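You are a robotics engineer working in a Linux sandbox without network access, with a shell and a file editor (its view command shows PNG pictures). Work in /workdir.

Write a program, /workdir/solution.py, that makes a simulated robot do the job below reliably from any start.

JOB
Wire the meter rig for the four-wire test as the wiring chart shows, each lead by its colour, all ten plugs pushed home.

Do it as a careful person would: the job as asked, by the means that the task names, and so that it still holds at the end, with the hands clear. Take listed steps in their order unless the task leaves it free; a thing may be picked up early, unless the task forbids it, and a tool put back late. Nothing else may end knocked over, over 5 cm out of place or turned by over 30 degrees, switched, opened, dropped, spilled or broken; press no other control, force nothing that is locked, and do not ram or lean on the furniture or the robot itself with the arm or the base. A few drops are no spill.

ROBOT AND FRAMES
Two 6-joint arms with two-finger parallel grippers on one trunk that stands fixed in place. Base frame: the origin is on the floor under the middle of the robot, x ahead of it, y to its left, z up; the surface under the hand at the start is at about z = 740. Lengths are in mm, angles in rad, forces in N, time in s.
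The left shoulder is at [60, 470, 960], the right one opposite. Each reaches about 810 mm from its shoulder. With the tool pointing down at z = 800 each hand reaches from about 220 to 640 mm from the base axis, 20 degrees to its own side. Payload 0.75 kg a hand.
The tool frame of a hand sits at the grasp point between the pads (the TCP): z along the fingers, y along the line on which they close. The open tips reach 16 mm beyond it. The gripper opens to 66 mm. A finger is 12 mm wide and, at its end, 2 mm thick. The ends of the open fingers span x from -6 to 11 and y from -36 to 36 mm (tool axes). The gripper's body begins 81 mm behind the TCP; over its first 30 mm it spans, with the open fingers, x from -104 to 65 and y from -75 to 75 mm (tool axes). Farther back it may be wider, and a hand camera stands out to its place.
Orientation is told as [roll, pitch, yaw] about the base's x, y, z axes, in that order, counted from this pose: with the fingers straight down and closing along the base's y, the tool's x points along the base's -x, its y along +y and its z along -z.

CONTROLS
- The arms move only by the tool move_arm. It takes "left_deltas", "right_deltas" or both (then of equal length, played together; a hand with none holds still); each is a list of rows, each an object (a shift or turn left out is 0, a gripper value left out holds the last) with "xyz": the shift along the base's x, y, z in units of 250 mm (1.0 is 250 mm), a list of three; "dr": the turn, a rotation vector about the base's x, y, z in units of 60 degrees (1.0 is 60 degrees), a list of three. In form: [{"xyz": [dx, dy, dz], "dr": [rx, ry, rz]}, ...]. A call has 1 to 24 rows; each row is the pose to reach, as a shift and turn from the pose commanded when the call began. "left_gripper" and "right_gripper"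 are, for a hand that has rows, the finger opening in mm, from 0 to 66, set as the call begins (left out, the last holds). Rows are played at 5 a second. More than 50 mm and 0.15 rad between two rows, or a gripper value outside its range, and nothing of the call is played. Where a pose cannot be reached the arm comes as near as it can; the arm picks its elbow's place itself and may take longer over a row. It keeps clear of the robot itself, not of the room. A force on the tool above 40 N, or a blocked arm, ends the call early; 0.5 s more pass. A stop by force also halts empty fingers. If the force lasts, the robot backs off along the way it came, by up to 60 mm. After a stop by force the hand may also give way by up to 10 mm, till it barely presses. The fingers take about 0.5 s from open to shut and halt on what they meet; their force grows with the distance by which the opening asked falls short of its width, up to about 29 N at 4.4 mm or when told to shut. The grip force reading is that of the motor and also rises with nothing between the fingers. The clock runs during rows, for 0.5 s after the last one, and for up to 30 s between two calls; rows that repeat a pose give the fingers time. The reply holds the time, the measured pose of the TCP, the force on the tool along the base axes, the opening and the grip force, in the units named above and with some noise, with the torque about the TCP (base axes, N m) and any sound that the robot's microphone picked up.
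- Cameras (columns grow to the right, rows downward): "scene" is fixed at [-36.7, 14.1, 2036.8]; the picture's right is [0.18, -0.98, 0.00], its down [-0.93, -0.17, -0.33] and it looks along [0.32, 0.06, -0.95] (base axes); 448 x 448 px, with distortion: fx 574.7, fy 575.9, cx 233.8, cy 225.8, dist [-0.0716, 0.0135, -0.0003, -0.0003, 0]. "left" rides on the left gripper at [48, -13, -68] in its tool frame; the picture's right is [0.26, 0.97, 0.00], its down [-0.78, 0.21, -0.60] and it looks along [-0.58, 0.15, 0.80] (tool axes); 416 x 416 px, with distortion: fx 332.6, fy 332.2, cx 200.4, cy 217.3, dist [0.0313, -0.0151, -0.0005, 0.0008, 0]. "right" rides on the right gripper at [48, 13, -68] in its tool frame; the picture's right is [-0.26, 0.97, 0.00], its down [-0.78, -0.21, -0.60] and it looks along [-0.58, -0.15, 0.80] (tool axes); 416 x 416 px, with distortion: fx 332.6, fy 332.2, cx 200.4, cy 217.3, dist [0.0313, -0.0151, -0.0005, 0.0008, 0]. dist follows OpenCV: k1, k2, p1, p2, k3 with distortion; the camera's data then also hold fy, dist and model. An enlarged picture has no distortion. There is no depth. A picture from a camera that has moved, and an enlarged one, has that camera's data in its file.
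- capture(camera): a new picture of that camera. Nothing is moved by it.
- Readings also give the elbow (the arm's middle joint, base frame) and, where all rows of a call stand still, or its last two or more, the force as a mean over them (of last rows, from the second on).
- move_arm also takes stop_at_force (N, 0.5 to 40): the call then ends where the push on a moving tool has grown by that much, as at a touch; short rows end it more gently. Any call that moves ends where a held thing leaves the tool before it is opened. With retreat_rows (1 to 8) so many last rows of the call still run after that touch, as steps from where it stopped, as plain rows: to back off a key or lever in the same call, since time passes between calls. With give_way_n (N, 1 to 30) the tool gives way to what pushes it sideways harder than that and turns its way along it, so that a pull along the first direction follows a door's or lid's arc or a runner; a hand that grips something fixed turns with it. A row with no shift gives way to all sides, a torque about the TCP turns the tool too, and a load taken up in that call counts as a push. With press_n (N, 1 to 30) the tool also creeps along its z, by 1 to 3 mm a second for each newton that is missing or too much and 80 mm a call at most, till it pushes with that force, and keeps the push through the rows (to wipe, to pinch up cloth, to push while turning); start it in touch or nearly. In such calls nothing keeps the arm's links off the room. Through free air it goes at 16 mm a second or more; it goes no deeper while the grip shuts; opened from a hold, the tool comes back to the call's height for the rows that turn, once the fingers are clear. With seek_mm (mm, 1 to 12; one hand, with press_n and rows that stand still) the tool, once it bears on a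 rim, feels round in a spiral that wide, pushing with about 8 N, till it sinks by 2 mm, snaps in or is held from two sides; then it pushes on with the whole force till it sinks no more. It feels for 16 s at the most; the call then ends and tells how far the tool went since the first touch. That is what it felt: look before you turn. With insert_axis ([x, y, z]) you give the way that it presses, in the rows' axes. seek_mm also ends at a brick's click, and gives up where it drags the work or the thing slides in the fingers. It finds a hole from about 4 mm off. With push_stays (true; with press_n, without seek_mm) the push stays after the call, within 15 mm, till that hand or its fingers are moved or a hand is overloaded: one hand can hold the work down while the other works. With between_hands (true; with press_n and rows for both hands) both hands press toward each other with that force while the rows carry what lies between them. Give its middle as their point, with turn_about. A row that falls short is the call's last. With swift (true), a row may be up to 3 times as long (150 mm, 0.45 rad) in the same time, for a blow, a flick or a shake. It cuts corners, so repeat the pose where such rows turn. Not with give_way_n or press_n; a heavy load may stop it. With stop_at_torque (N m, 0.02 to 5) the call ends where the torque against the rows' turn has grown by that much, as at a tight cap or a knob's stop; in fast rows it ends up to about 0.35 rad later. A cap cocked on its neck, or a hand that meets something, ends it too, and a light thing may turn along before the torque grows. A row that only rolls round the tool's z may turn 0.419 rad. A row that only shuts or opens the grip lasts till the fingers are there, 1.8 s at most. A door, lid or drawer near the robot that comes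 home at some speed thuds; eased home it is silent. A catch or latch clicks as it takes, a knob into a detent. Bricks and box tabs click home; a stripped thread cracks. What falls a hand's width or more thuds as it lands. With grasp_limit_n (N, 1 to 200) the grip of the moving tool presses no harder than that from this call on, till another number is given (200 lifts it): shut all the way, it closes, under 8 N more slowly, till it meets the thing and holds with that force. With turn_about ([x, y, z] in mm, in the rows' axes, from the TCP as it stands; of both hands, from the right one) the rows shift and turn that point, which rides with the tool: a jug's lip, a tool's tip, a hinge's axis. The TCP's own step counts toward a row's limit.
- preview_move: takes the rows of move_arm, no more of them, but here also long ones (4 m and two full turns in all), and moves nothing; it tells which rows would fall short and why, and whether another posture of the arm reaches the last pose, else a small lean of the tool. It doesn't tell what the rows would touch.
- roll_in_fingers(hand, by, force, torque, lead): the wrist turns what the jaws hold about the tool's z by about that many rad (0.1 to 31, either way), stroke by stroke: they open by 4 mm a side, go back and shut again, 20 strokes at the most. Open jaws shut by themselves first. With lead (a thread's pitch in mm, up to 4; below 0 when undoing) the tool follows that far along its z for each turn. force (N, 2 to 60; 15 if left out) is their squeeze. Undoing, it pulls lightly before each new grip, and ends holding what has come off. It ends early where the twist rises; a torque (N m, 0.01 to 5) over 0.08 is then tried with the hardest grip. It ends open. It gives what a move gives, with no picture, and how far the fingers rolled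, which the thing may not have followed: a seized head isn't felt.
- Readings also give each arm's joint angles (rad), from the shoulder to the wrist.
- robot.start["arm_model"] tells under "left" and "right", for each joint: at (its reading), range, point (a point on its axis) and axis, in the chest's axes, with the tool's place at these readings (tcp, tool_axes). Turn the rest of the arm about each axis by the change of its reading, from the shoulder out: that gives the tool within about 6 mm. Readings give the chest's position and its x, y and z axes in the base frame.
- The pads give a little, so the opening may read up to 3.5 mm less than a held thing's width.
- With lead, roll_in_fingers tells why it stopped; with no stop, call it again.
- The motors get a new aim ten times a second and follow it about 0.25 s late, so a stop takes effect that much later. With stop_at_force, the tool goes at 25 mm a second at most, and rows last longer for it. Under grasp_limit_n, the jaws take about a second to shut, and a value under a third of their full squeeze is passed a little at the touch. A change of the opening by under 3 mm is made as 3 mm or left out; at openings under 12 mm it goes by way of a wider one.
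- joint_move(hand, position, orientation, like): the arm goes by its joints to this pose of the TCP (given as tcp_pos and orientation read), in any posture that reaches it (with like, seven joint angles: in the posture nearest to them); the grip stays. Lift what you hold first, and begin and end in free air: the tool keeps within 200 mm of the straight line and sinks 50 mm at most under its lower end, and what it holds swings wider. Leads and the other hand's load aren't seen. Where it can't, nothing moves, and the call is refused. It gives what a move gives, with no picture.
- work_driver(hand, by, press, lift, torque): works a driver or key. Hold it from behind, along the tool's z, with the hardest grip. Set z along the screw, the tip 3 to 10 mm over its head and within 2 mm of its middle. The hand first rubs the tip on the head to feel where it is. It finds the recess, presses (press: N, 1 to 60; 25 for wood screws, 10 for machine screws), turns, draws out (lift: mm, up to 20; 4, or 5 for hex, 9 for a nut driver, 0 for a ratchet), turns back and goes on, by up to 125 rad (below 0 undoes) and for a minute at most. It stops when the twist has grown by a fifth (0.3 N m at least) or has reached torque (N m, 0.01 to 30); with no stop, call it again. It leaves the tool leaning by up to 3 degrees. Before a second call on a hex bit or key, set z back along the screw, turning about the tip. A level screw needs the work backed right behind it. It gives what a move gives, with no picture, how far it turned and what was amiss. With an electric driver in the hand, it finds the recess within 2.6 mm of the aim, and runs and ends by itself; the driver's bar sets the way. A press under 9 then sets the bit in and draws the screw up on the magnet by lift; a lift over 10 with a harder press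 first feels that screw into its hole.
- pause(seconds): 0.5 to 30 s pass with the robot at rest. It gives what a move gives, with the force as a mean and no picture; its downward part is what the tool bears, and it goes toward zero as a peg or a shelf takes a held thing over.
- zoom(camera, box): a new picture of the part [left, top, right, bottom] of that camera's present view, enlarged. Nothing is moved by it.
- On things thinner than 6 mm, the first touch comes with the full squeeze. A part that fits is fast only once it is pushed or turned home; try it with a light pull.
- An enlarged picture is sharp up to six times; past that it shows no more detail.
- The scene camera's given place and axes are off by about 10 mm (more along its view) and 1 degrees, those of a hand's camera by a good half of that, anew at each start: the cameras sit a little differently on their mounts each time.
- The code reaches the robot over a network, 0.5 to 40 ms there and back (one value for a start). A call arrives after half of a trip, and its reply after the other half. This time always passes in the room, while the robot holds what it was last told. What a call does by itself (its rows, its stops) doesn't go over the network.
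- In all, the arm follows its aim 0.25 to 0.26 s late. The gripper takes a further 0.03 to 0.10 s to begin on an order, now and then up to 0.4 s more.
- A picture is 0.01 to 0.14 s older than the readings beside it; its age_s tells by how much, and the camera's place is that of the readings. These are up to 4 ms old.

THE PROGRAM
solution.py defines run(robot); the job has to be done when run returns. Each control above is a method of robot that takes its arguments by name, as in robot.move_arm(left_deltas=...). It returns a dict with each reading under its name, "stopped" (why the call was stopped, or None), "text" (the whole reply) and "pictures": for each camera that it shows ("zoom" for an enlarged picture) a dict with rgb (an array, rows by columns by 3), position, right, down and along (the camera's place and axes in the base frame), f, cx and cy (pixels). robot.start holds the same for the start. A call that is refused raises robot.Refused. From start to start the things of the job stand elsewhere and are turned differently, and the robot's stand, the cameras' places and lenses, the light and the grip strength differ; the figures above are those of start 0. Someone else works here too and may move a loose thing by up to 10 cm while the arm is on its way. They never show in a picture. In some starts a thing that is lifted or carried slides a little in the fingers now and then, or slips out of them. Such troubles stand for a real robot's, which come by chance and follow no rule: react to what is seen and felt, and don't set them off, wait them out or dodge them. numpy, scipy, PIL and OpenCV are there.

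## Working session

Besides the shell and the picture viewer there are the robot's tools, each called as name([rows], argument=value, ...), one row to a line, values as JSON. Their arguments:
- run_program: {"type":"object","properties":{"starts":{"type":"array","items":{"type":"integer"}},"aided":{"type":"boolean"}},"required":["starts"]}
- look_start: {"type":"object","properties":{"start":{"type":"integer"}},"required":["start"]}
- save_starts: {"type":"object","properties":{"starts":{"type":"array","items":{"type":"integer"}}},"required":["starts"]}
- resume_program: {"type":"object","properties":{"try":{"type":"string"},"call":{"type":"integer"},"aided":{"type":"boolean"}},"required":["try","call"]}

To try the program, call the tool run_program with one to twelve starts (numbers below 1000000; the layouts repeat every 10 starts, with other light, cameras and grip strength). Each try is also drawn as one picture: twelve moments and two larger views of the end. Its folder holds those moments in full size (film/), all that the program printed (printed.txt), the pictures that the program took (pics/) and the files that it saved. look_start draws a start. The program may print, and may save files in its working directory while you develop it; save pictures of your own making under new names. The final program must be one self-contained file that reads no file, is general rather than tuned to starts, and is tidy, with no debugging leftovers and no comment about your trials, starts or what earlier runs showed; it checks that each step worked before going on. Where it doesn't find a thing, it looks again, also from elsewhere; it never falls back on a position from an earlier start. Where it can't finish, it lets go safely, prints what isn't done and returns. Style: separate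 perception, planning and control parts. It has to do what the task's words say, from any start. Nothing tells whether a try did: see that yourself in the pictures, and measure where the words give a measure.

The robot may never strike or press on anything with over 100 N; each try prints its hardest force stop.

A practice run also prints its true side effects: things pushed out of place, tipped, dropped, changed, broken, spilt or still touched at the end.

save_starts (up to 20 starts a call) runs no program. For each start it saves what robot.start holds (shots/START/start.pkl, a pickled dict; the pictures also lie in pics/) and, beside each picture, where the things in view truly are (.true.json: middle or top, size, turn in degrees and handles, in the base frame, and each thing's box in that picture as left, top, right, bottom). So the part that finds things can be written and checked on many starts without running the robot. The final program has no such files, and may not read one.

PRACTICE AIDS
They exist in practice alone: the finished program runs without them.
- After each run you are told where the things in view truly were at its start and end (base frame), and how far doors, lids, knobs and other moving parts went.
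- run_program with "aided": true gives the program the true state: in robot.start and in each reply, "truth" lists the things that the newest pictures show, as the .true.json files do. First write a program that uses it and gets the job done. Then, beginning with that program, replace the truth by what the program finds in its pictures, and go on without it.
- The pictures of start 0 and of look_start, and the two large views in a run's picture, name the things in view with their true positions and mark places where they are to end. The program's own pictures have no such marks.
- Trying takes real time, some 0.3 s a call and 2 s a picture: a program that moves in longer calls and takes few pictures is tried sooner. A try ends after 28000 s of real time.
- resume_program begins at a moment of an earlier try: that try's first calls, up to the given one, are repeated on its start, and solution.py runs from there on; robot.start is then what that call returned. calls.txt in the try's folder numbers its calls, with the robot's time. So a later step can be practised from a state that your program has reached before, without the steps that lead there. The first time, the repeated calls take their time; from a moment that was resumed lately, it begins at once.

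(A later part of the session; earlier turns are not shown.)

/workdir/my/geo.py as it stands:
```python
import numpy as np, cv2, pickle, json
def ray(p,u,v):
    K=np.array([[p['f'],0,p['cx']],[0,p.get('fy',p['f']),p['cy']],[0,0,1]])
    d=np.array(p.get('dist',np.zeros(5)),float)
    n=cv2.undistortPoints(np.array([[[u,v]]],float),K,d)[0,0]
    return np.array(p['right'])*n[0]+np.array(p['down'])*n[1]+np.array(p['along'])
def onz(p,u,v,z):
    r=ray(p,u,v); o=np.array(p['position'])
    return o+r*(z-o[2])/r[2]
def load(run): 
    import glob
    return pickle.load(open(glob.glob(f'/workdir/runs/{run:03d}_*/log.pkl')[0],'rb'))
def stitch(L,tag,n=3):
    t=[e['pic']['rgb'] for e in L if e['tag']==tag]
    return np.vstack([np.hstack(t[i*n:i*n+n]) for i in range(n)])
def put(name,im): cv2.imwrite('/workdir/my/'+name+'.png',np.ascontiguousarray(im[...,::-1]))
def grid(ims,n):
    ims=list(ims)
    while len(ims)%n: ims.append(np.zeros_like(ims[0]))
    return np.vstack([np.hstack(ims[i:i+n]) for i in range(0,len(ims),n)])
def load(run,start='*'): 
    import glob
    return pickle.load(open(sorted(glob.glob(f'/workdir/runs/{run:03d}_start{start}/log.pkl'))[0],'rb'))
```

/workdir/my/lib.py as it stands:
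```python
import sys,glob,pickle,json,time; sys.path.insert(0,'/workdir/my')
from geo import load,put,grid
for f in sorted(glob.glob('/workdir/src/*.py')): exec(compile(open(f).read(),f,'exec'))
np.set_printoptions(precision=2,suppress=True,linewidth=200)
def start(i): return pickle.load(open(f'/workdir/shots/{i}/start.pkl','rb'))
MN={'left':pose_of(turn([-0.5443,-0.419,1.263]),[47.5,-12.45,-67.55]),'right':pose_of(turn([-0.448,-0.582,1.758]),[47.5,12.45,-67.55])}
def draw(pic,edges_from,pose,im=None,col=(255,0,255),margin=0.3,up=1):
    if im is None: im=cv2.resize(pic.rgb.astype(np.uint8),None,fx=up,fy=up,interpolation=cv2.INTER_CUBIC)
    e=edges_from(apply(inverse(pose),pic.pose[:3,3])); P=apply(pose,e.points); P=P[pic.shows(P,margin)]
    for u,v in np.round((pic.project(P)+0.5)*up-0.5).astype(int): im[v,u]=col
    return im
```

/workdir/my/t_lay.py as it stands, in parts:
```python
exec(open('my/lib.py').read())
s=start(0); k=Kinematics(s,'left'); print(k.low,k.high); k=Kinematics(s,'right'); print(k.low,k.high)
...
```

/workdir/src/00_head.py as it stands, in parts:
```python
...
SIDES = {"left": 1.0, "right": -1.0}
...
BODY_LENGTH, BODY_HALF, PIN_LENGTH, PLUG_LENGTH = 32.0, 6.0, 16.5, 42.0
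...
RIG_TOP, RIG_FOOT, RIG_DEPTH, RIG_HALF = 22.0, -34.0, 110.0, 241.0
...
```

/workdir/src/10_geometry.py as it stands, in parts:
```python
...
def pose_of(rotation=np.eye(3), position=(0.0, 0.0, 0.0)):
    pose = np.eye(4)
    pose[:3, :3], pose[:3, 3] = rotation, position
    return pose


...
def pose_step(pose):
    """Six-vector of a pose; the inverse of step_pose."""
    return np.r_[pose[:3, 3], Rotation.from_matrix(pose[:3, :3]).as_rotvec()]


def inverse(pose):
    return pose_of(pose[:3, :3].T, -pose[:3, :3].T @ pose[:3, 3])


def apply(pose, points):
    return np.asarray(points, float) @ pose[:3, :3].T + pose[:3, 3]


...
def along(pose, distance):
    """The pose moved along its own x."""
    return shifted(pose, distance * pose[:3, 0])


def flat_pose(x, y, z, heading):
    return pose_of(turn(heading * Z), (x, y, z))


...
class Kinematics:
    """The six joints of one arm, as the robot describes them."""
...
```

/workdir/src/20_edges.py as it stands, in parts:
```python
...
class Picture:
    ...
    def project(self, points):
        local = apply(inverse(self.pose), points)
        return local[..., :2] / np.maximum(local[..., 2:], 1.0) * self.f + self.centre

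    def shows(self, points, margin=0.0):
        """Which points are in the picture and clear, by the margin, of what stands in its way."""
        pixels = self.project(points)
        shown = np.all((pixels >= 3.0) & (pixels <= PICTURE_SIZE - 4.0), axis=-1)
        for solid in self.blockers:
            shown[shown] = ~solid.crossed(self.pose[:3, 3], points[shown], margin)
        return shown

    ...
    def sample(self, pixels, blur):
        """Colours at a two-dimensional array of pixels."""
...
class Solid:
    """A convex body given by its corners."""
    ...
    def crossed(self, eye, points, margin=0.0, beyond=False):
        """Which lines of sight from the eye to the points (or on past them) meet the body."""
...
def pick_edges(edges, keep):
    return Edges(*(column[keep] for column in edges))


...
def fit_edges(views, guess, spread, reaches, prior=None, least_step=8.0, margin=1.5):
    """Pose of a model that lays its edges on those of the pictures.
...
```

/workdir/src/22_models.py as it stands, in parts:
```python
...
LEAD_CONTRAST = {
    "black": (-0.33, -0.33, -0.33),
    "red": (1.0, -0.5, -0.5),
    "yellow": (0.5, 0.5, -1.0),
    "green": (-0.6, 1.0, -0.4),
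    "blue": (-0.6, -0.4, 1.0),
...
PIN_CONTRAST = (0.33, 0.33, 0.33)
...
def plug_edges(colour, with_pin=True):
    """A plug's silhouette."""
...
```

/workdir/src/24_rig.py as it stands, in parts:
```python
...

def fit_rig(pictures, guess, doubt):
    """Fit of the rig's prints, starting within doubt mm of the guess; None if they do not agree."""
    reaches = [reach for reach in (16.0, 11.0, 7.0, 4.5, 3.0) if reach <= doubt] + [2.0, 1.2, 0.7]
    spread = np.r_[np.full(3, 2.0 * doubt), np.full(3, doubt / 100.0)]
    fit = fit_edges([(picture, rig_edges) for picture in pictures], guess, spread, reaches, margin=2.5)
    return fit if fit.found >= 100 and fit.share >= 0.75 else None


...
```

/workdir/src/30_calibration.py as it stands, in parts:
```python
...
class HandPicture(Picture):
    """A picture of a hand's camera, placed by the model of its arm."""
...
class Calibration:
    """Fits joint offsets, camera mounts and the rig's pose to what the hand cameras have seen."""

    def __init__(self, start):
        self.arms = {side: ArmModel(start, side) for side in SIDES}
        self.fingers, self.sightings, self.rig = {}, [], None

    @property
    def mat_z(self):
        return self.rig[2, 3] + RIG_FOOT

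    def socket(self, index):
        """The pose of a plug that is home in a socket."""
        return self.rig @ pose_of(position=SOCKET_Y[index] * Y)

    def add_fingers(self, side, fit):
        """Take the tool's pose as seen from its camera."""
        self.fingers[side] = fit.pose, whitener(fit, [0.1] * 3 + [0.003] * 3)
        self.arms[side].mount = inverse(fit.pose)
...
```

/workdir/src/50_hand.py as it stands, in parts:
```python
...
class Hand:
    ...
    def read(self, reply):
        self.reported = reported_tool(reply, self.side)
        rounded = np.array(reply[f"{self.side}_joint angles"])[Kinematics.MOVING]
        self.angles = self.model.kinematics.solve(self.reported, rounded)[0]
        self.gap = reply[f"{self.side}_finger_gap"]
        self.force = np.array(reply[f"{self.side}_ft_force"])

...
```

```bash
cd /workdir && cat >> my/lib.py <<'E'
def restore(D):
    cal=Calibration(D['start']); cal.rig=D['cal'][0]
    for s,(o,m,t) in D['cal'][1].items(): a=cal.arms[s]; a.offsets,a.mount,a.told_mount=o,m,t
    return cal
def pictures(D,cal=None):
    """yield (index, tag, side, box, HandPicture, truth) for each zoom"""
    cal=cal or restore(D); last={s:D['start'] for s in SIDES}
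    for i,(name,kw,out,tag) in enumerate(D['log']):
        if name=='zoom' and kw['camera'] in SIDES:
            s=kw['camera']; r=last[s]; q=np.array(r[s+'_joint angles'])[Kinematics.MOVING]
            yield i,tag,s,kw['box'],HandPicture(out['pictures']['zoom'],cal.arms[s],q,r[s+'_finger_gap']),out.get('truth')
        elif 'left_tcp_pos' in out: last={s:out for s in SIDES}
E
cat > my/t_sv.py <<'E'
exec(open('my/lib.py').read())
ims=[]
for st in sys.argv[1:]:
    D=load(13,st)
    ims+=[l[2]['pictures']['zoom']['rgb'][::-1,::-1] for l in D['log'] if l[0]=='zoom' and l[3] and l[1]['box']==[0,0,416,416]]
put('a',grid(ims,4))
E
python3 my/t_sv.py 3 17
```

```text
(no output)
```

View /workdir/my/a.png

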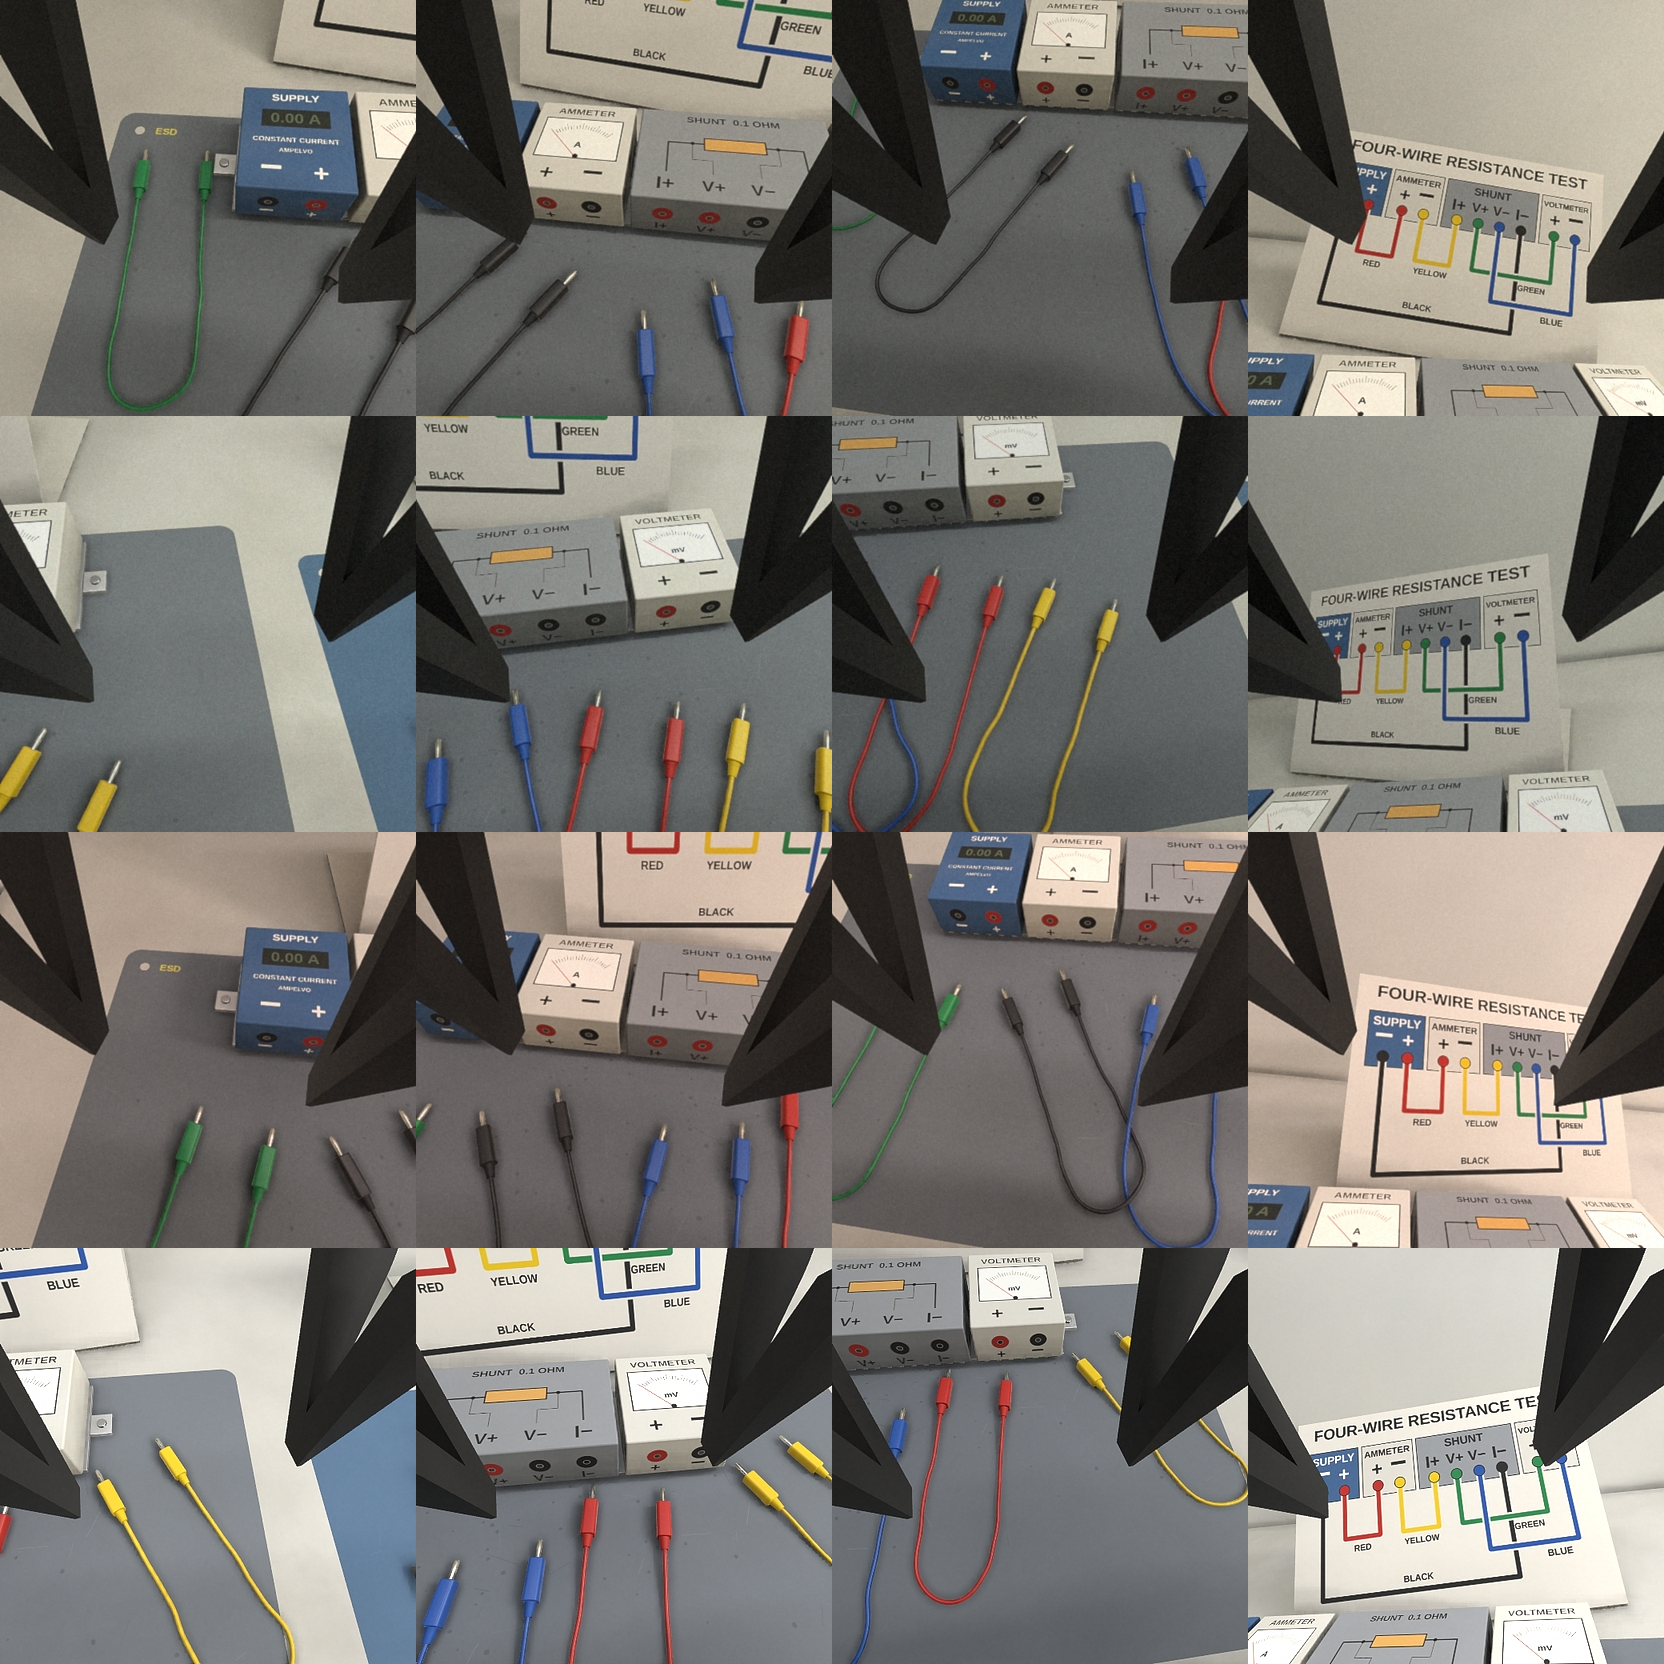

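```bash
cd /workdir && cat > my/t_col.py <<'E'
exec(open('my/lib.py').read())
S={}
for st in (1,2,3,6,14,15,17,19):
    D=load(13,st); cal=restore(D)
    for i,tag,side,box,p,truth in pictures(D,cal):
        if tag in('outer','inner','near') and box==[0,0,416,416]:
            for t in truth:
                if t['name'].endswith('plug'):
                    col=t['name'][:-5]; g=along(flat_pose(*t['centre'][:2],cal.mat_z+6,np.radians(t['yaw']+90)),13)
                    if not p.shows(apply(g,[[-45,0,0],[18,0,0],[-16,15,0],[-16,-15,0]]),3).all(): continue
                    f=fit_edges([(p,plug_edges(col))],g,[8,8,.3,.02,.02,.15],[8,5,3,2,1])
                    if f.share<.6: print('bad',st,col,f.share); continue
                    xs=np.linspace(-28,-4,13)
                    b=p.sample(p.project(apply(f.pose,[[[x,y,0] for x in xs] for y in(-3,0,3)])),.7).reshape(-1,3)
                    m=np.median(p.sample(p.project(apply(f.pose,[[[x,y,-6] for x in xs] for y in(-18,18)])),.7).reshape(-1,3),0)
                    S.setdefault(col,[]).append(np.r_[np.median(np.log((b+5)/(m+5)),0),f.share,m.mean()])
for c,v in S.items():
    v=np.array(v); l=v[:,:3].mean(1); a=(v[:,0]-v[:,1])/2**.5; b=(v[:,0]+v[:,1]-2*v[:,2])/6**.5
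    P=lambda x:np.percentile(x,[0,10,50,90,100])
    print(c,len(v),'l',P(l),'hue',P(np.degrees(np.arctan2(b,a))%360).round(),'chroma',P(np.hypot(a,b)),'share',P(v[:,3])[:3])
print(P(v[:,4]))
E
python3 my/t_col.py
```

```text
bad 1 black 0.44482758620689655
bad 2 red 0.46488294314381273
bad 14 black 0.5793103448275863
bad 17 black 0.5268456375838926
green 15 l [-0.32 -0.28 -0.15 -0.05 -0.02] hue [162. 163. 166. 170. 171.] chroma [0.37 0.39 0.47 0.58 0.59] share [0.8  0.84 0.91]
black 28 l [-0.67 -0.64 -0.55 -0.43 -0.38] hue [45. 50. 54. 60. 62.] chroma [0.05 0.05 0.06 0.07 0.07] share [0.71 0.78 0.9 ]
blue 21 l [-0.2  -0.12 -0.03  0.03  0.08] hue [244. 246. 248. 249. 250.] chroma [0.43 0.46 0.52 0.6  0.69] share [0.67 0.72 0.89]
red 20 l [-0.3  -0.27 -0.16 -0.03  0.02] hue [33. 34. 35. 36. 36.] chroma [0.66 0.73 0.85 0.98 1.  ] share [0.86 0.87 0.89]
yellow 26 l [0.07 0.08 0.18 0.28 0.35] hue [80. 81. 83. 84. 84.] chroma [0.73 0.87 1.02 1.23 1.25] share [0.86 0.91 0.97]
[ 84.71  98.77 115.51 126.01 138.28]
```

```bash
cd /workdir && cat > my/t_z.py <<'E'
exec(open('my/lib.py').read())
for st in (1,2,3,6,14,15,17,19):
    D=load(13,st); cal=restore(D)
    P=[(tag,side,p,truth) for i,tag,side,box,p,truth in pictures(D,cal) if tag in('outer','inner','near') and box!=[0,0,416,416]]
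    T={(t['name'][:-5],tuple(t['centre'][:2]),t['yaw']) for _,_,_,tr in P for t in tr if t['name'].endswith('plug')}
    out=[];seen=set()
    for col,c,yaw in sorted(T,key=lambda t:-t[1][1]):
        if (col,c[1]//8) in seen: continue
        seen.add((col,c[1]//8))
        g=along(flat_pose(*c,cal.mat_z+6,np.radians(yaw+90)),13)
        side='left' if c[1]>0 else 'right'
        V=[(tag,p) for tag,s,p,_ in P if s==side and p.shows(apply(g,[[-35,0,0],[-16,0,0],[0,0,0]]),3).any()]
        if len({t for t,_ in V})<2: continue
        f=fit_edges([(p,plug_edges(col)) for _,p in V],g,[8,8,3,.02,.02,.15],[8,5,3,2,1,.7])
        if f.share<.7: continue
        m=apply(f.pose,[-16,0,0]); out.append((c[1],c[0],m[2]-cal.mat_z-6,apply(inverse(cal.rig),m)[2]-RIG_FOOT-6))
    o=np.array(out); print(st,'rig z %.1f'%cal.rig[2,3],'level',o[:,2].round(1),'\n     rigframe',o[:,3].round(1),'y',o[:,0].astype(int))
E
python3 my/t_z.py
```

```text
1 rig z 776.1 level [-0.7 -0.9 -1.   0.8 -0.  -0.2] 
     rigframe [-0.5 -0.7 -0.9  0.8 -0.2 -0.3] y [ 277  127   76  -61 -162 -222]
2 rig z 775.6 level [-0.6  1.3  0.5 -0.1 -1.1 -0. ] 
     rigframe [-0.6  1.6  1.   0.1 -0.6  0.3] y [ 268   56  -53 -104 -112 -163]
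3 rig z 778.5 level [-0.7 -0.6 -0.2  0.   0.1  0.3 -0.3 -0.6] 
     rigframe [-0.2  0.1  0.7  0.6  0.7  1.   0.4  0.3] y [ 199  145   65    9  -48 -110 -158 -215]
6 rig z 775.1 level [ 0.5  0.7 -0.2  1.9 -0.4 -0.7] 
     rigframe [ 0.2  0.6 -0.2  2.2 -0.  -0.3] y [ 330  199   98 -111 -194 -246]
14 rig z 778.3 level [-1.3 -1.7 -1.4 -0.8 -0.9 -3.  -1.   0.9] 
     rigframe [-0.5 -0.6 -0.5 -0.6 -0.8 -2.8 -1.6  0. ] y [ 237  178  136   67    3  -76 -185 -246]
15 rig z 778.7 level [-1.1 -4.8 -0.2 -0.6 -0.2 -0.6 -0.3] 
     rigframe [-0.3 -3.8  0.2  0.   0.5 -1.1 -0.8] y [ 197  139   66  -47 -106 -218 -278]
17 rig z 773.8 level [-0.4  0.6 -2.2 -2.2 -1.1  1.1  1.2] 
     rigframe [ 0.1  0.4 -2.6 -2.6 -1.7  0.2  0.1] y [ 259   52  -14  -58 -122 -214 -271]
19 rig z 775.2 level [-2.5 -1.8 -1.5  2.1  2.6 -4.3 -2.4  1.   0.4] 
     rigframe [-1.4 -0.9 -0.8  2.6  2.7 -4.7 -3.1  0.3 -0.5] y [ 309  252  198  146   54  -55 -118 -149 -200]
```

```bash
cd /workdir && cat > src/40_mat.py <<'E'
# ======================================================================
# Perception: the plugs and cords on the mat
# ======================================================================

Plug = namedtuple("Plug", "colour pose")
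LEAD_HUE = {"red": 35.0, "yellow": 83.0, "green": 166.0, "blue": 248.0}
PLUG_MIDDLE = np.array([-BODY_LENGTH / 2, 0.0, 0.0])
PLUG_TIP = np.array([PIN_LENGTH, 0.0, 0.0])


def box_corners(low, high):
    return np.stack(np.meshgrid(*zip(low, high)), axis=-1).reshape(-1, 3).astype(float)


PLUG_BOX = box_corners((-PLUG_LENGTH - 8.0, -11.0, -8.0), (PIN_LENGTH + 6.0, 11.0, 8.0))
RIG_BOX = box_corners((0.0, -RIG_HALF, RIG_FOOT), (RIG_DEPTH, RIG_HALF, RIG_TOP))


def ramp(values, low, high):
    return np.clip((values - low) / (high - low), 0.0, 1.0)


def lead_shares(colours, ground):
    """How far each pixel has the colour of each lead, judged against a neutral ground."""
    red, green, blue = np.moveaxis(np.log((colours + 5.0) / (ground + 5.0)), -1, 0)
    tint = (red - green) / np.sqrt(2.0) + 1j * (red + green - 2.0 * blue) / np.sqrt(6.0)
    shares = {colour: ramp(np.abs(tint), 0.1, 0.3) * ramp(np.abs(np.angle(tint / np.exp(1j * np.radians(hue)))), 0.5, 0.3)
              for colour, hue in LEAD_HUE.items()}
    shares["black"] = ramp(np.abs(tint), 0.25, 0.12) * ramp((red + green + blue) / 3.0, -0.12, -0.35)
    return shares


def plug_template(heading, cell):
    """Weights about a plug's middle: for its colour on body, relief and cord, against it round them."""
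    x, y = np.mgrid[-30:31, -30:31] * cell
    ahead = x * np.cos(heading) + y * np.sin(heading) + PLUG_MIDDLE[0]
    aside = np.abs(y * np.cos(heading) - x * np.sin(heading))
    zones = ((-31, -1, 0, 5, 1.0), (-42, -33, 0, 3, 0.3), (-56, -44, 0, 2, 0.15),
             (-40, 0, 10, 15, -0.9), (-52, -40, 7, 12, -0.2), (5, 16, 0, 7, -0.45))
    template = np.zeros(x.shape, np.float32)
    for back, front, inner, outer, weight in zones:
        zone = (ahead >= back) & (ahead <= front) & (aside >= inner) & (aside <= outer)
        template += zone * weight / zone.sum()
    return template


class MatView:
    """A picture laid flat at the height of a lying plug's axis."""

    CELL = 1.5
    HEADINGS = np.radians(np.arange(-180.0, 180.0, 10.0))

    def __init__(self, picture, calibration, low, high, solids):
        x, y = np.mgrid[low[0]:high[0]:self.CELL, low[1]:high[1]:self.CELL]
        self.picture, self.low = picture, np.array(low, float)
        self.points = np.stack([x, y, calibration.mat_z(x, y) + BODY_HALF], axis=-1)
        self.shown = picture.shows(self.points, 1.5)
        for solid in solids:
            self.shown[self.shown] = ~solid.crossed(picture.pose[:3, 3], self.points[self.shown], 2.5)
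        scale = picture.f / (picture.pose[2, 3] - self.points[0, 0, 2])
        colours = picture.sample(picture.project(self.points), max(0.6, 0.4 * scale))
        if self.shown.any():
            colours[~self.shown] = np.median(colours[self.shown], axis=0)
        ground = cv2.medianBlur(colours.astype(np.uint8), 35).astype(np.float32)
        self.shares = {colour: (share * self.shown).astype(np.float32)
                       for colour, share in lead_shares(colours, ground).items()}

    def candidates(self, colour, least=0.6):
        """Poses at which a plug of that colour seems to lie, the likeliest first."""
        share = self.shares[colour]
        cores = cv2.blur(share, (7, 7)) > 0.5
        if not cores.any():
            return []
        window = tuple(slice(max(0, index.min() - 35), index.max() + 36) for index in np.nonzero(cores))
        scores = np.array([cv2.filter2D(share[window], -1, plug_template(heading, self.CELL),
                                        borderType=cv2.BORDER_CONSTANT) for heading in self.HEADINGS])
        best, points, poses = scores.max(0), self.points[window], []
        while best.max() > least and len(poses) < 4:
            cell = np.unravel_index(np.argmax(best), best.shape)
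            pose = along(flat_pose(*points[cell], self.HEADINGS[np.argmax(scores[:, cell[0], cell[1]])]), -PLUG_MIDDLE[0])
            poses.append(pose)
            best[np.all(np.abs(apply(inverse(pose), points) - PLUG_MIDDLE) < (26.0, 9.0, 9.0), axis=-1)] = 0.0
        return poses

    def plugs(self, colours):
        """The plugs of those colours whose outline bears the candidate out."""
        fits = [(colour, fit_lying_plug([self.picture], colour, pose))
                for colour in colours for pose in self.candidates(colour)]
        return [Plug(colour, fit.pose) for colour, fit in fits if fit]

    def clutter(self, points):
        """How far each point is covered by a plug or a cord, from 0 to 1."""
        cells = ((points[..., 1::-1] - self.low[::-1]) / self.CELL).astype(np.float32)
        return cv2.remap(np.max(list(self.shares.values()), axis=0), cells, None, cv2.INTER_LINEAR)


def turned_round(pose):
    """A plug's pose with its two ends changed over."""
    return along(pose, -BODY_LENGTH) @ flat_pose(0.0, 0.0, 0.0, np.pi)


def fit_lying_plug(pictures, colour, guess):
    """Fit of a plug that lies near the guess, either way round; None if there is none."""
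    views = [(picture, plug_edges(colour)) for picture in pictures]
    spread = (5.0, 5.0, 0.5, 0.02, 0.02, 0.15)
    fit = max((fit_edges(views, pose, spread, (5.0, 3.0, 2.0, 1.2, 0.7)) for pose in (guess, turned_round(guess))),
              key=lambda fit: fit.found)
    return fit if fit.found >= 100 and fit.share >= 0.5 else None
E
python3 - <<'E'
p='src/30_calibration.py'; s=open(p).read()
s=s.replace('''    @property
    def mat_z(self):
        return self.rig[2, 3] + RIG_FOOT
''','''    def mat_z(self, x, y):
        """The height of the mat, on which the rig stands."""
        normal, foot = self.rig[:3, 2], apply(self.rig, RIG_FOOT * Z)
        return foot[2] - normal[0] * (x - foot[0]) - normal[1] * (y - foot[1])
''')
open(p,'w').write(s)
E
cat > my/t_det.py <<'E'
exec(open('my/lib.py').read())
tot=hit=fp=0; E=[]; t0=time.time(); n=0
for st in (1,2,3,6,14,15,17,19):
    D=load(13,st); cal=restore(D); rig=Solid(apply(cal.rig,RIG_BOX))
    for i,tag,side,box,p,truth in pictures(D,cal):
        if tag in('outer','inner','near') and box==[0,0,416,416]:
            v=MatView(p,cal,(210,-400),(660,500),[rig]); found=v.plugs(LEAD_CONTRAST); n+=1
            used=set()
            for t in truth:
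                if t['name'].endswith('plug'):
                    col=t['name'][:-5]; g=along(flat_pose(*t['centre'][:2],cal.mat_z(*t['centre'][:2])+6,np.radians(t['yaw']+90)),13)
                    m=[k for k,f in enumerate(found) if f.colour==col and np.linalg.norm(f.pose[:3,3]-g[:3,3])<15 and f.pose[:3,0]@g[:3,0]>.9]
                    used|=set(m)
                    if not p.shows(apply(g,[[-42,0,0],[16,0,0],[-16,8,0],[-16,-8,0]]),3).all(): continue
                    tot+=1; hit+=bool(m)
                    if m: E.append(pose_step(inverse(g)@found[m[0]].pose))
                    else: print('miss',st,tag,side,col,t['centre'],[pose_step(inverse(g)@c)[[0,1,5]] for c in v.candidates(col)])
            for k,f in enumerate(found):
                if k not in used: fp+=1; print('false',st,tag,side,f.colour,pose_step(f.pose)[[0,1,5]])
print(tot,hit,fp,(time.time()-t0)/n); print(np.std(E,0)*[1,1,1,57,57,57])
E
python3 my/t_det.py
```

```text
miss 1 outer left black [459.0, 277.0, 746.0] [array([-15.12, -64.52,   0.09]), array([12.54,  0.34,  0.09]), array([-84.1 , -65.15,   3.05]), array([-53.34,  -9.78,  -2.88])]
false 1 outer left black [447.11 273.56   2.96]
false 1 near right yellow [ 403.58 -217.46    2.77]
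false 1 near right yellow [ 424.93 -157.01    2.78]
miss 2 inner left black [408.0, 177.0, 746.0] [array([-50.82,   3.12,  -3.11]), array([ -3.11, -61.35,  -0.14]), array([7.37, 5.59, 0.03]), array([-70.89, -51.3 ,   3.  ])]
false 2 inner left black [401.72 177.35   0.46]
false 2 near left black [426.66 118.05   0.27]
false 2 near left black [397.17 173.68   0.42]
false 2 near left green [449.99 266.47   0.11]
false 2 outer right yellow [ 430.71 -151.75    2.73]
false 2 outer right yellow [ 441.82 -157.35    2.79]
miss 2 near right yellow [461.0, -163.0, 746.0] [array([-2.21,  0.26,  0.05]), array([-1.6 , 64.08,  0.05]), array([-135.85,   72.24,    3.02]), array([-61.16,  -3.09,  -3.09])]
false 2 near right black [509.95 -15.04  -1.54]
false 2 near right yellow [ 436.07 -154.5     2.74]
false 3 inner left black [456.49 216.83   2.55]
false 3 inner left red [432.54 -45.26   2.88]
false 3 inner left blue [378.23  53.4   -2.76]
false 3 near left black [438.57 150.38  -0.61]
false 3 inner right blue [430.98   6.35  -2.92]
false 3 inner right blue [408.8   64.96   0.14]
miss 3 near right red [435.0, -48.0, 746.0] [array([  6.8 , -63.47,  -0.07]), array([ 7.15,  0.6 , -0.07]), array([-51.77,   4.46,   3.07]), array([-51.09, -57.76,   3.07])]
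miss 3 near right red [417.0, -110.0, 746.0] [array([ 6.93,  2.13, -0.02]), array([ 3.92, 66.14, -0.02]), array([-55.11,  66.91,   3.12]), array([-51.18,   4.8 ,   3.12])]
false 3 near right red [ 403.65 -101.95    2.82]
false 3 near right red [421.65 -41.52   2.87]
false 3 near right red [432.11 -44.55  -0.49]
false 6 inner left black [358.1  186.42  -2.91]
false 6 near left black [392.45 196.13   0.39]
false 6 near left black [417.16 135.36   0.28]
false 6 inner right red [ 377.55 -114.3     0.48]
miss 14 outer left black [400.0, 178.0, 746.0] [array([-46.91,   4.65,  -3.07]), array([11.84, 10.26,  0.07]), array([33.83, 79.24,  3.04]), array([133.12, 143.32,   0.24])]
false 14 outer left black [366.27 185.22  -3.13]
miss 14 inner left black [400.0, 178.0, 746.0] [array([-52.79,   2.73,  -3.07]), array([-43.87, -38.75,  -3.07]), array([ 15.09, -36.13,   0.07]), array([6.17, 5.35, 0.07])]
false 14 inner left black [391.57 181.14  -0.1 ]
false 14 inner left black [385.86 181.66   3.09]
false 14 near left black [398.47 139.11  -0.12]
false 14 near left black [389.58 181.95  -0.08]
false 14 near right black [510.87 -39.81  -1.52]
false 15 inner left black [413.24 204.17  -0.51]
false 15 inner left black [515.81  19.5    1.52]
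false 15 inner left red [397.13 -36.99   2.7 ]
false 15 near right yellow [ 508.41 -202.17    2.78]
false 17 outer left black [362.81 266.35  -3.12]
false 17 inner left black [434.16 125.9    0.34]
false 17 near left black [383.57 173.48  -2.78]
false 17 near left black [436.62 127.82   0.38]
false 17 near left blue [414.42  49.64  -0.03]
false 17 outer right black [ 526.81 -193.04    0.35]
false 17 inner right black [ 474.82 -115.59   -0.05]
miss 17 near right red [470.0, -122.0, 746.0] [array([-1.47, -4.72, -0.03]), array([-1.33, 58.92, -0.03]), array([-59.54,  -1.21,   3.11]), array([-59.4 ,  62.43,   3.11])]
false 17 near right black [513.3   -4.09  -1.55]
false 17 near right black [ 513.33 -113.12   -1.43]
false 17 near right red [ 447.4  -122.53    3.01]
false 19 outer left black [409.78 218.81   2.44]
miss 19 inner left black [398.0, 146.0, 746.0] [array([-4.3 , 66.89,  0.1 ]), array([-47.34,   2.6 ,   3.07]), array([-62.26,  61.24,  -3.04]), array([11.27, -0.64, -0.07])]
false 19 inner left black [396.15 148.59  -0.65]
false 19 inner left black [423.49 206.27  -0.67]
false 19 near left black [422.6  206.44  -0.53]
miss 19 inner right red [485.0, -55.0, 746.0] [array([ -3.42, -63.59,  -0.05]), array([-0.68,  0.22, -0.05]), array([-58.68,   4.75,   3.09]), array([-61.42, -59.06,   3.09])]
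false 19 inner right red [462.87 -49.77   3.04]
123 113 49 0.5144380182027817
[3.43 3.75 0.06 0.56 0.3  1.03]
```

```bash
cd /workdir && cat > my/t_det2.py <<'E'
exec(open('my/lib.py').read())
ims=[]
for st,tg,sd in ((2,'near','left'),(3,'near','right'),(14,'inner','left'),(17,'near','right')):
    D=load(13,st); cal=restore(D); rig=Solid(apply(cal.rig,RIG_BOX))
    for i,tag,side,box,p,truth in pictures(D,cal):
        if tag==tg and side==sd and box==[0,0,416,416]:
            y0=-20 if sd=='left' else -300
            v=MatView(p,cal,(300,y0),(560,y0+320),[rig])
            a=p.sample(p.project(v.points),.6).astype(np.uint8)
            b=np.stack([v.shares['red']+v.shares['yellow'],v.shares['green']+v.shares['yellow'],v.shares['blue']],-1)+v.shares['black'][...,None]+(~v.shown)[...,None]*.3
            b=(np.clip(b,0,1)*255).astype(np.uint8)
            ims+=[cv2.resize(x[::-1,::-1],None,fx=2.5,fy=2.5) for x in (a,b)]
put('a',grid(ims,4)[:, :2140])
E
python3 my/t_det2.py
```

```text
(no output)
```

View /workdir/my/a.png

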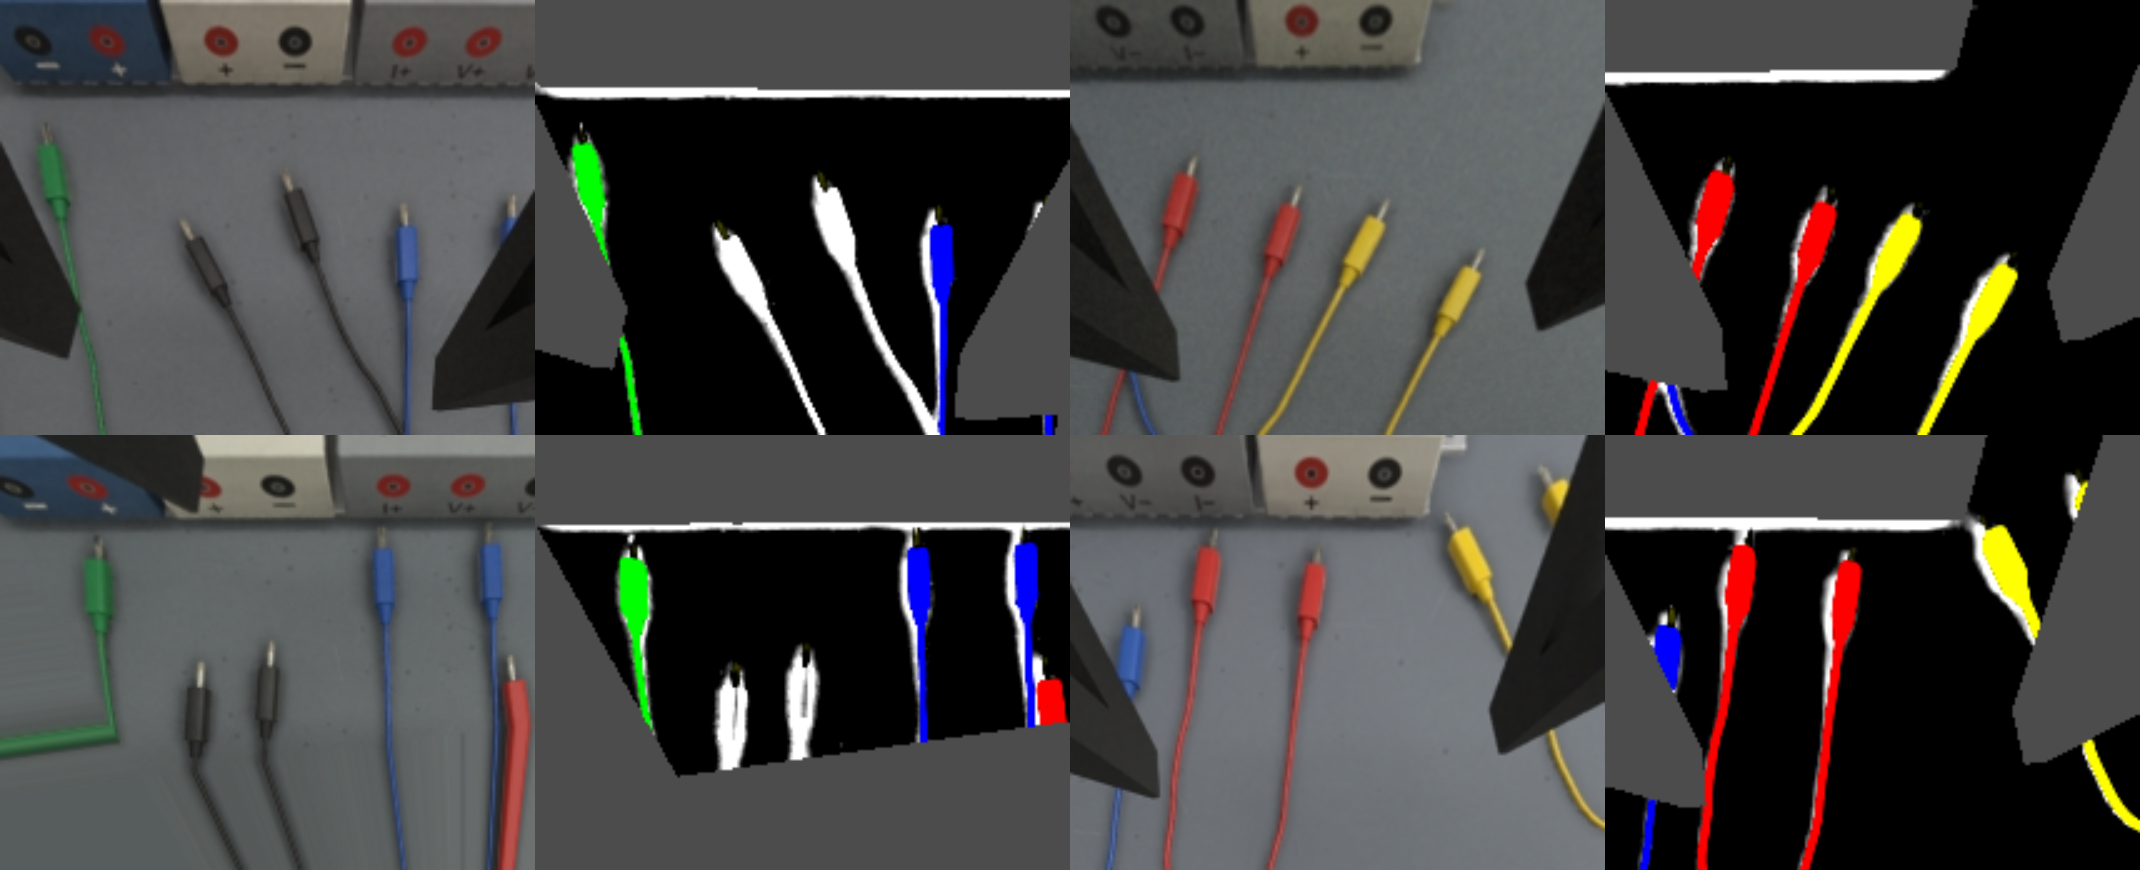

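```bash
cd /workdir && python3 - <<'E'
p='src/40_mat.py'; s=open(p).read()
s=s.replace('ramp(np.abs(tint), 0.1, 0.3) *','ramp(np.abs(tint), 0.1, 0.4) *').replace('-0.12, -0.35)','-0.2, -0.5)')
s=s.replace('Plug = namedtuple("Plug", "colour pose")','Plug = namedtuple("Plug", "colour pose score")')
a=s.index('    def plugs(self'); b=s.index('    def clutter')
s=s[:a]+'''    def plugs(self, colours, least=0.5):
        """The plugs of those colours whose outline bears the candidate out."""
        plugs = [match_outline(self.picture, colour, pose) for colour in colours for pose in self.candidates(colour)]
        return distinct([plug for plug in plugs if plug.score >= least])

'''+s[b:]
a=s.index('def fit_lying_plug')
s=s[:a]+'''def middle_of(plug):
    return apply(plug.pose, PLUG_MIDDLE)


def distinct(plugs):
    """The plugs, best first, without those that lie where a better one does."""
    kept = []
    for plug in sorted(plugs, key=lambda plug: -plug.score):
        if not any(np.all(np.abs(apply(inverse(other.pose), middle_of(plug)) - PLUG_MIDDLE) < (30.0, 10.0, 20.0))
                   for other in kept):
            kept.append(plug)
    return kept


OUTLINE_STEPS = np.array([flat_pose(x, y, 0.0, heading) @ pose_of(position=-PLUG_MIDDLE)
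                          for x in np.arange(-13.5, 14.0, 1.5) for y in np.arange(-4.2, 4.3, 1.2)
                          for heading in np.radians(np.arange(-12.0, 13.0, 4.0))])


def outline_scores(picture, colour, poses):
    """How well the picture shows a plug's outline at each of some nearly equal poses, up to 1."""
    eye = apply(inverse(poses[len(poses) // 2]), picture.pose[:3, 3])
    edges = pick_edges(plug_edges(colour)(eye), slice(None, None, 3))
    blur = max(0.6, 0.5 * picture.f / np.linalg.norm(eye))
    inside, outside = (picture.sample(picture.project((edges.points + depth * edges.outward)
                                                      @ poses[:, :3, :3].transpose(0, 2, 1) + poses[:, None, :3, 3]), blur)
                       for depth in (-1.2, 1.2))
    steps = np.einsum("pnc,nc->pn", inside - outside, edges.contrast)
    shown = picture.shows(apply(poses[len(poses) // 2], edges.points), 3.0)
    return np.where(shown, np.tanh(steps / 20.0), 0.2).mean(1)


def match_outline(picture, colour, guess):
    """The plug near the guess, either way round, whose outline the picture shows best."""
    plugs = []
    for pose in (guess, turned_round(guess)):
        poses = pose @ pose_of(position=PLUG_MIDDLE) @ OUTLINE_STEPS
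        scores = outline_scores(picture, colour, poses)
        plugs.append(Plug(colour, poses[np.argmax(scores)], scores.max()))
    return max(plugs, key=lambda plug: plug.score)
'''
open(p,'w').write(s)
p='my/t_det.py'; s=open(p).read()
s=s.replace("v.plugs(LEAD_CONTRAST)","v.plugs(LEAD_CONTRAST,0.35)").replace("if m: E.append(pose_step(inverse(g)@found[m[0]].pose))","if m: E.append(pose_step(inverse(g)@found[m[0]].pose)); SC.setdefault(col,[]).append(found[m[0]].score)").replace("pose_step(f.pose)[[0,1,5]])","pose_step(f.pose)[[0,1,5]],round(f.score,2))").replace("tot=hit","SC={};tot=hit")
s+="for c,v in SC.items(): print(c,np.percentile(v,[0,10,50,100]))\n"
open(p,'w').write(s)
E
python3 my/t_det.py
```

```text
false 1 outer left black [447.65 274.97  -0.21] 0.47
false 1 outer left black [372.67 234.68   2.79] 0.45
false 1 inner left red [416.67  -7.1    2.79] 0.7
false 1 inner left black [424.34 214.1   -0.35] 0.41
false 1 near left black [520.2  290.5   -1.57] 0.43
false 1 outer right yellow [ 437.36 -161.58    2.79] 0.59
false 1 outer right yellow [ 391.35 -214.68   -0.21] 0.5
false 1 outer right yellow [ 423.37 -154.98   -0.56] 0.46
false 1 inner right yellow [ 415.63 -154.83   -0.28] 0.47
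false 1 near right black [517.93 -78.16   1.43] 0.49
false 1 near right black [519.43 -28.66   1.43] 0.49
false 1 near right red [269.08 -18.98  -0.28] 0.49
false 1 near right red [284.92 -21.64   2.93] 0.45
false 2 near left green [432.62 266.36  -3.04] 0.52
false 2 near left black [510.82 277.46   1.5 ] 0.46
false 2 near left blue [317.    51.5   -3.14] 0.36
false 2 outer right yellow [ 435.91 -154.24    2.72] 0.72
false 2 outer right yellow [ 410.49 -143.79   -0.31] 0.4
false 2 inner right black [ 509.32 -138.04    1.5 ] 0.53
false 2 inner right black [510.43 -84.34  -1.43] 0.45
miss 2 near right yellow [461.0, -163.0, 746.0] [array([-2.21,  0.26,  0.05]), array([-4.94, 64.29,  0.05]), array([-61.16,  -3.09,  -3.09]), array([-139.2 ,   72.45,    3.02])]
false 2 near right yellow [ 431.31 -151.96    2.72] 0.95
false 2 near right black [ 510.43 -103.66    1.43] 0.48
false 2 near right black [ 510.43 -166.84   -1.43] 0.45
false 2 near right black [510.43 -82.84  -1.43] 0.44
false 2 near right black [510.43  -3.16   1.43] 0.4
false 3 outer left black [370.87 187.65   2.76] 0.44
false 3 outer left black [441.27 151.53  -0.59] 0.41
false 3 outer left black [474.61 210.09  -0.49] 0.4
false 3 inner left red [385.87 -35.15   2.86] 0.37
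false 3 inner left black [424.83 237.8    2.55] 0.36
false 3 near left red [247.66   7.76   3.04] 0.48
false 3 near left red [325.92  -0.62  -0.24] 0.42
false 3 near left black [520.93  13.16  -1.43] 0.42
false 3 near left black [520.93 284.84   1.43] 0.41
false 3 near right black [ 522.43 -102.16    1.43] 0.51
false 3 near right blue [298.81 -28.19   0.28] 0.41
false 3 near right black [ 523.53 -165.15   -1.36] 0.4
false 3 near right blue [330.59 -24.79   0.28] 0.37
false 3 near right black [520.93  35.84   1.43] 0.36
false 6 outer left black [377.55 199.99  -2.86] 0.44
false 6 outer left black [506.4  301.72   0.1 ] 0.42
false 6 inner left black [403.95 130.8    0.28] 0.47
false 6 inner right black [ 465.82 -141.04    1.5 ] 0.51
false 6 inner right black [ 653.19 -115.61    1.61] 0.42
false 6 inner right black [642.58 -46.08   1.75] 0.41
false 6 inner right black [648.84 -85.06   1.75] 0.4
false 6 near right black [ 644.09 -122.65   -1.61] 0.46
false 6 near right yellow [ 347.31 -314.29    0.66] 0.43
false 6 near right yellow [ 353.41 -310.61   -2.69] 0.4
false 6 near right black [ 656.4  -118.      1.68] 0.38
false 14 near left green [413.58 243.04   3.11] 0.36
false 14 outer right yellow [ 455.42 -191.48   -2.86] 0.54
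false 14 outer right yellow [ 396.62 -209.21    0.21] 0.48
false 14 inner right yellow [ 486.37 -249.69   -2.86] 0.73
false 14 inner right black [ 513.43 -148.84   -1.43] 0.54
false 14 near right black [ 512.23 -112.66    1.43] 0.53
false 14 near right yellow [ 459.69 -258.89    0.42] 0.52
false 14 near right black [510.82 -48.04   1.5 ] 0.48
false 14 near right black [ 500.57 -142.66    1.71] 0.45
false 14 near right black [513.03   1.15   1.36] 0.43
false 14 near right red [309.04 -83.12  -3.04] 0.41
false 15 near left red [277.4   21.85  -0.28] 0.46
false 15 near left black [513.43 283.34   1.43] 0.4
false 15 near left blue [392.64  71.86   3.11] 0.37
false 15 inner right yellow [ 405.44 -161.31   -0.21] 0.55
false 15 inner right yellow [ 426.47 -166.87    2.76] 0.47
false 15 inner right yellow [ 462.07 -185.84    2.65] 0.45
false 15 inner right blue [383.92  83.06   2.97] 0.37
miss 15 near right yellow [540.0, -218.0, 746.0] [array([6.3 , 4.23, 0.02]), array([  6.8 , -59.85,   0.02]), array([-52.72,   2.93,  -3.12]), array([-52.23, -61.15,  -3.12])]
miss 15 near right yellow [517.0, -278.0, 746.0] [array([ 6.27, 68.48,  0.02]), array([6.77, 4.41, 0.02]), array([-52.75,  67.19,  -3.12]), array([-52.26,   3.11,  -3.12])]
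false 15 near right yellow [ 520.8  -207.51    2.79] 0.96
false 15 near right yellow [ 498.3  -267.51    2.79] 0.95
false 15 near right black [515.32 -48.04   1.5 ] 0.4
false 15 near right red [246.04 -29.49   2.55] 0.39
false 15 near right black [ 516.43 -118.84   -1.43] 0.38
false 15 near right black [ 517.93 -130.66    1.43] 0.37
miss 17 outer left black [418.0, 192.0, 746.0] [array([-60.95,  -3.47,  -2.95]), array([-2.45,  8.2 ,  0.19]), array([16.89, -2.88, -0.16]), array([-23.67,  98.85,   2.46])]
false 17 outer left black [412.57 185.12   0.49] 0.46
false 17 outer left black [368.02 271.39   2.97] 0.41
false 17 inner left red [397.31 -54.98   3.04] 0.37
false 17 inner right black [513.82   4.46   1.5 ] 0.53
false 17 inner right yellow [ 446.15 -239.45    0.49] 0.47
false 17 inner right black [514.93 -96.16   1.43] 0.44
false 17 inner right black [513.82 -57.04   1.5 ] 0.42
false 17 near right black [ 513.73 -112.84   -1.43] 0.48
false 17 near right black [ 512.23 -136.66    1.43] 0.44
false 17 near right yellow [ 378.31 -343.54    0.66] 0.42
false 17 near right black [514.93  28.34   1.43] 0.41
false 19 outer left black [368.72 240.24   2.69] 0.44
false 19 outer left black [357.59 170.56   2.83] 0.41
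false 19 inner left green [464.33 256.71   2.93] 0.46
false 19 inner left red [404.74 -45.27   3.04] 0.4
false 19 inner left red [479.36 -50.85  -0.17] 0.38
false 19 near left black [280.79 303.49   2.48] 0.4
false 19 near right yellow [ 287.81 -285.68    0.84] 0.52
false 19 near right black [ 514.93 -121.84   -1.43] 0.47
123 119 93 0.45493946969509125
[3.68 3.65 0.03 0.   0.   1.3 ]
black [0.57 0.81 0.87 0.94]
green [0.63 0.81 0.89 0.94]
blue [0.78 0.86 0.93 0.98]
yellow [0.92 0.96 0.98 1.  ]
red [0.87 0.9  0.95 0.99]
```

```bash
cd /workdir && python3 - <<'E'
p='src/40_mat.py'; s=open(p).read()
s=s.replace('''    steps = np.einsum("pnc,nc->pn", inside - outside, edges.contrast)
''','''    steps = (inside - outside) @ LEAD_CONTRAST[colour]
    steps = np.where(edges.points[:, 0] > 0.1, ((inside - outside) @ PIN_CONTRAST - steps) / 20.0,
                     steps / max(20.0, 0.5 * np.percentile(steps, 90)))
''').replace("np.tanh(steps / 20.0)","np.tanh(steps)")
open(p,'w').write(s)
E
sed -i 's/LEAD_CONTRAST,0.35/LEAD_CONTRAST,0.5/' my/t_det.py; python3 my/t_det.py
```

```text
false 1 near right black [519.43 -28.66   1.43] 0.51
false 2 near left green [432.62 266.36  -3.04] 0.52
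false 2 inner right black [ 509.32 -133.54    1.5 ] 0.53
false 2 near right black [ 510.43 -102.16    1.43] 0.5
false 3 near right black [ 522.43 -102.16    1.43] 0.53
false 6 inner left black [403.95 130.8    0.28] 0.51
false 6 inner right black [ 465.82 -141.04    1.5 ] 0.51
false 14 inner right black [ 513.43 -148.84   -1.43] 0.54
false 14 near right black [ 511.12 -112.54    1.5 ] 0.53
false 15 outer left black [407.47 207.22  -0.49] 0.52
false 15 near left red [273.03  23.34  -0.21] 0.57
miss 17 outer left black [418.0, 192.0, 746.0] [array([-60.95,  -3.47,  -2.95]), array([-2.45,  8.2 ,  0.19]), array([16.89, -2.88, -0.16]), array([-23.67,  98.85,   2.46])]
false 17 inner right black [513.82   4.46   1.5 ] 0.56
123 122 12 0.4687902629375458
[3.7  3.7  0.03 0.   0.   1.28]
black [0.58 0.83 0.89 0.95]
green [0.62 0.8  0.89 0.94]
blue [0.82 0.9  0.95 0.98]
yellow [0.83 0.86 0.92 0.95]
red [0.77 0.81 0.89 0.97]
```

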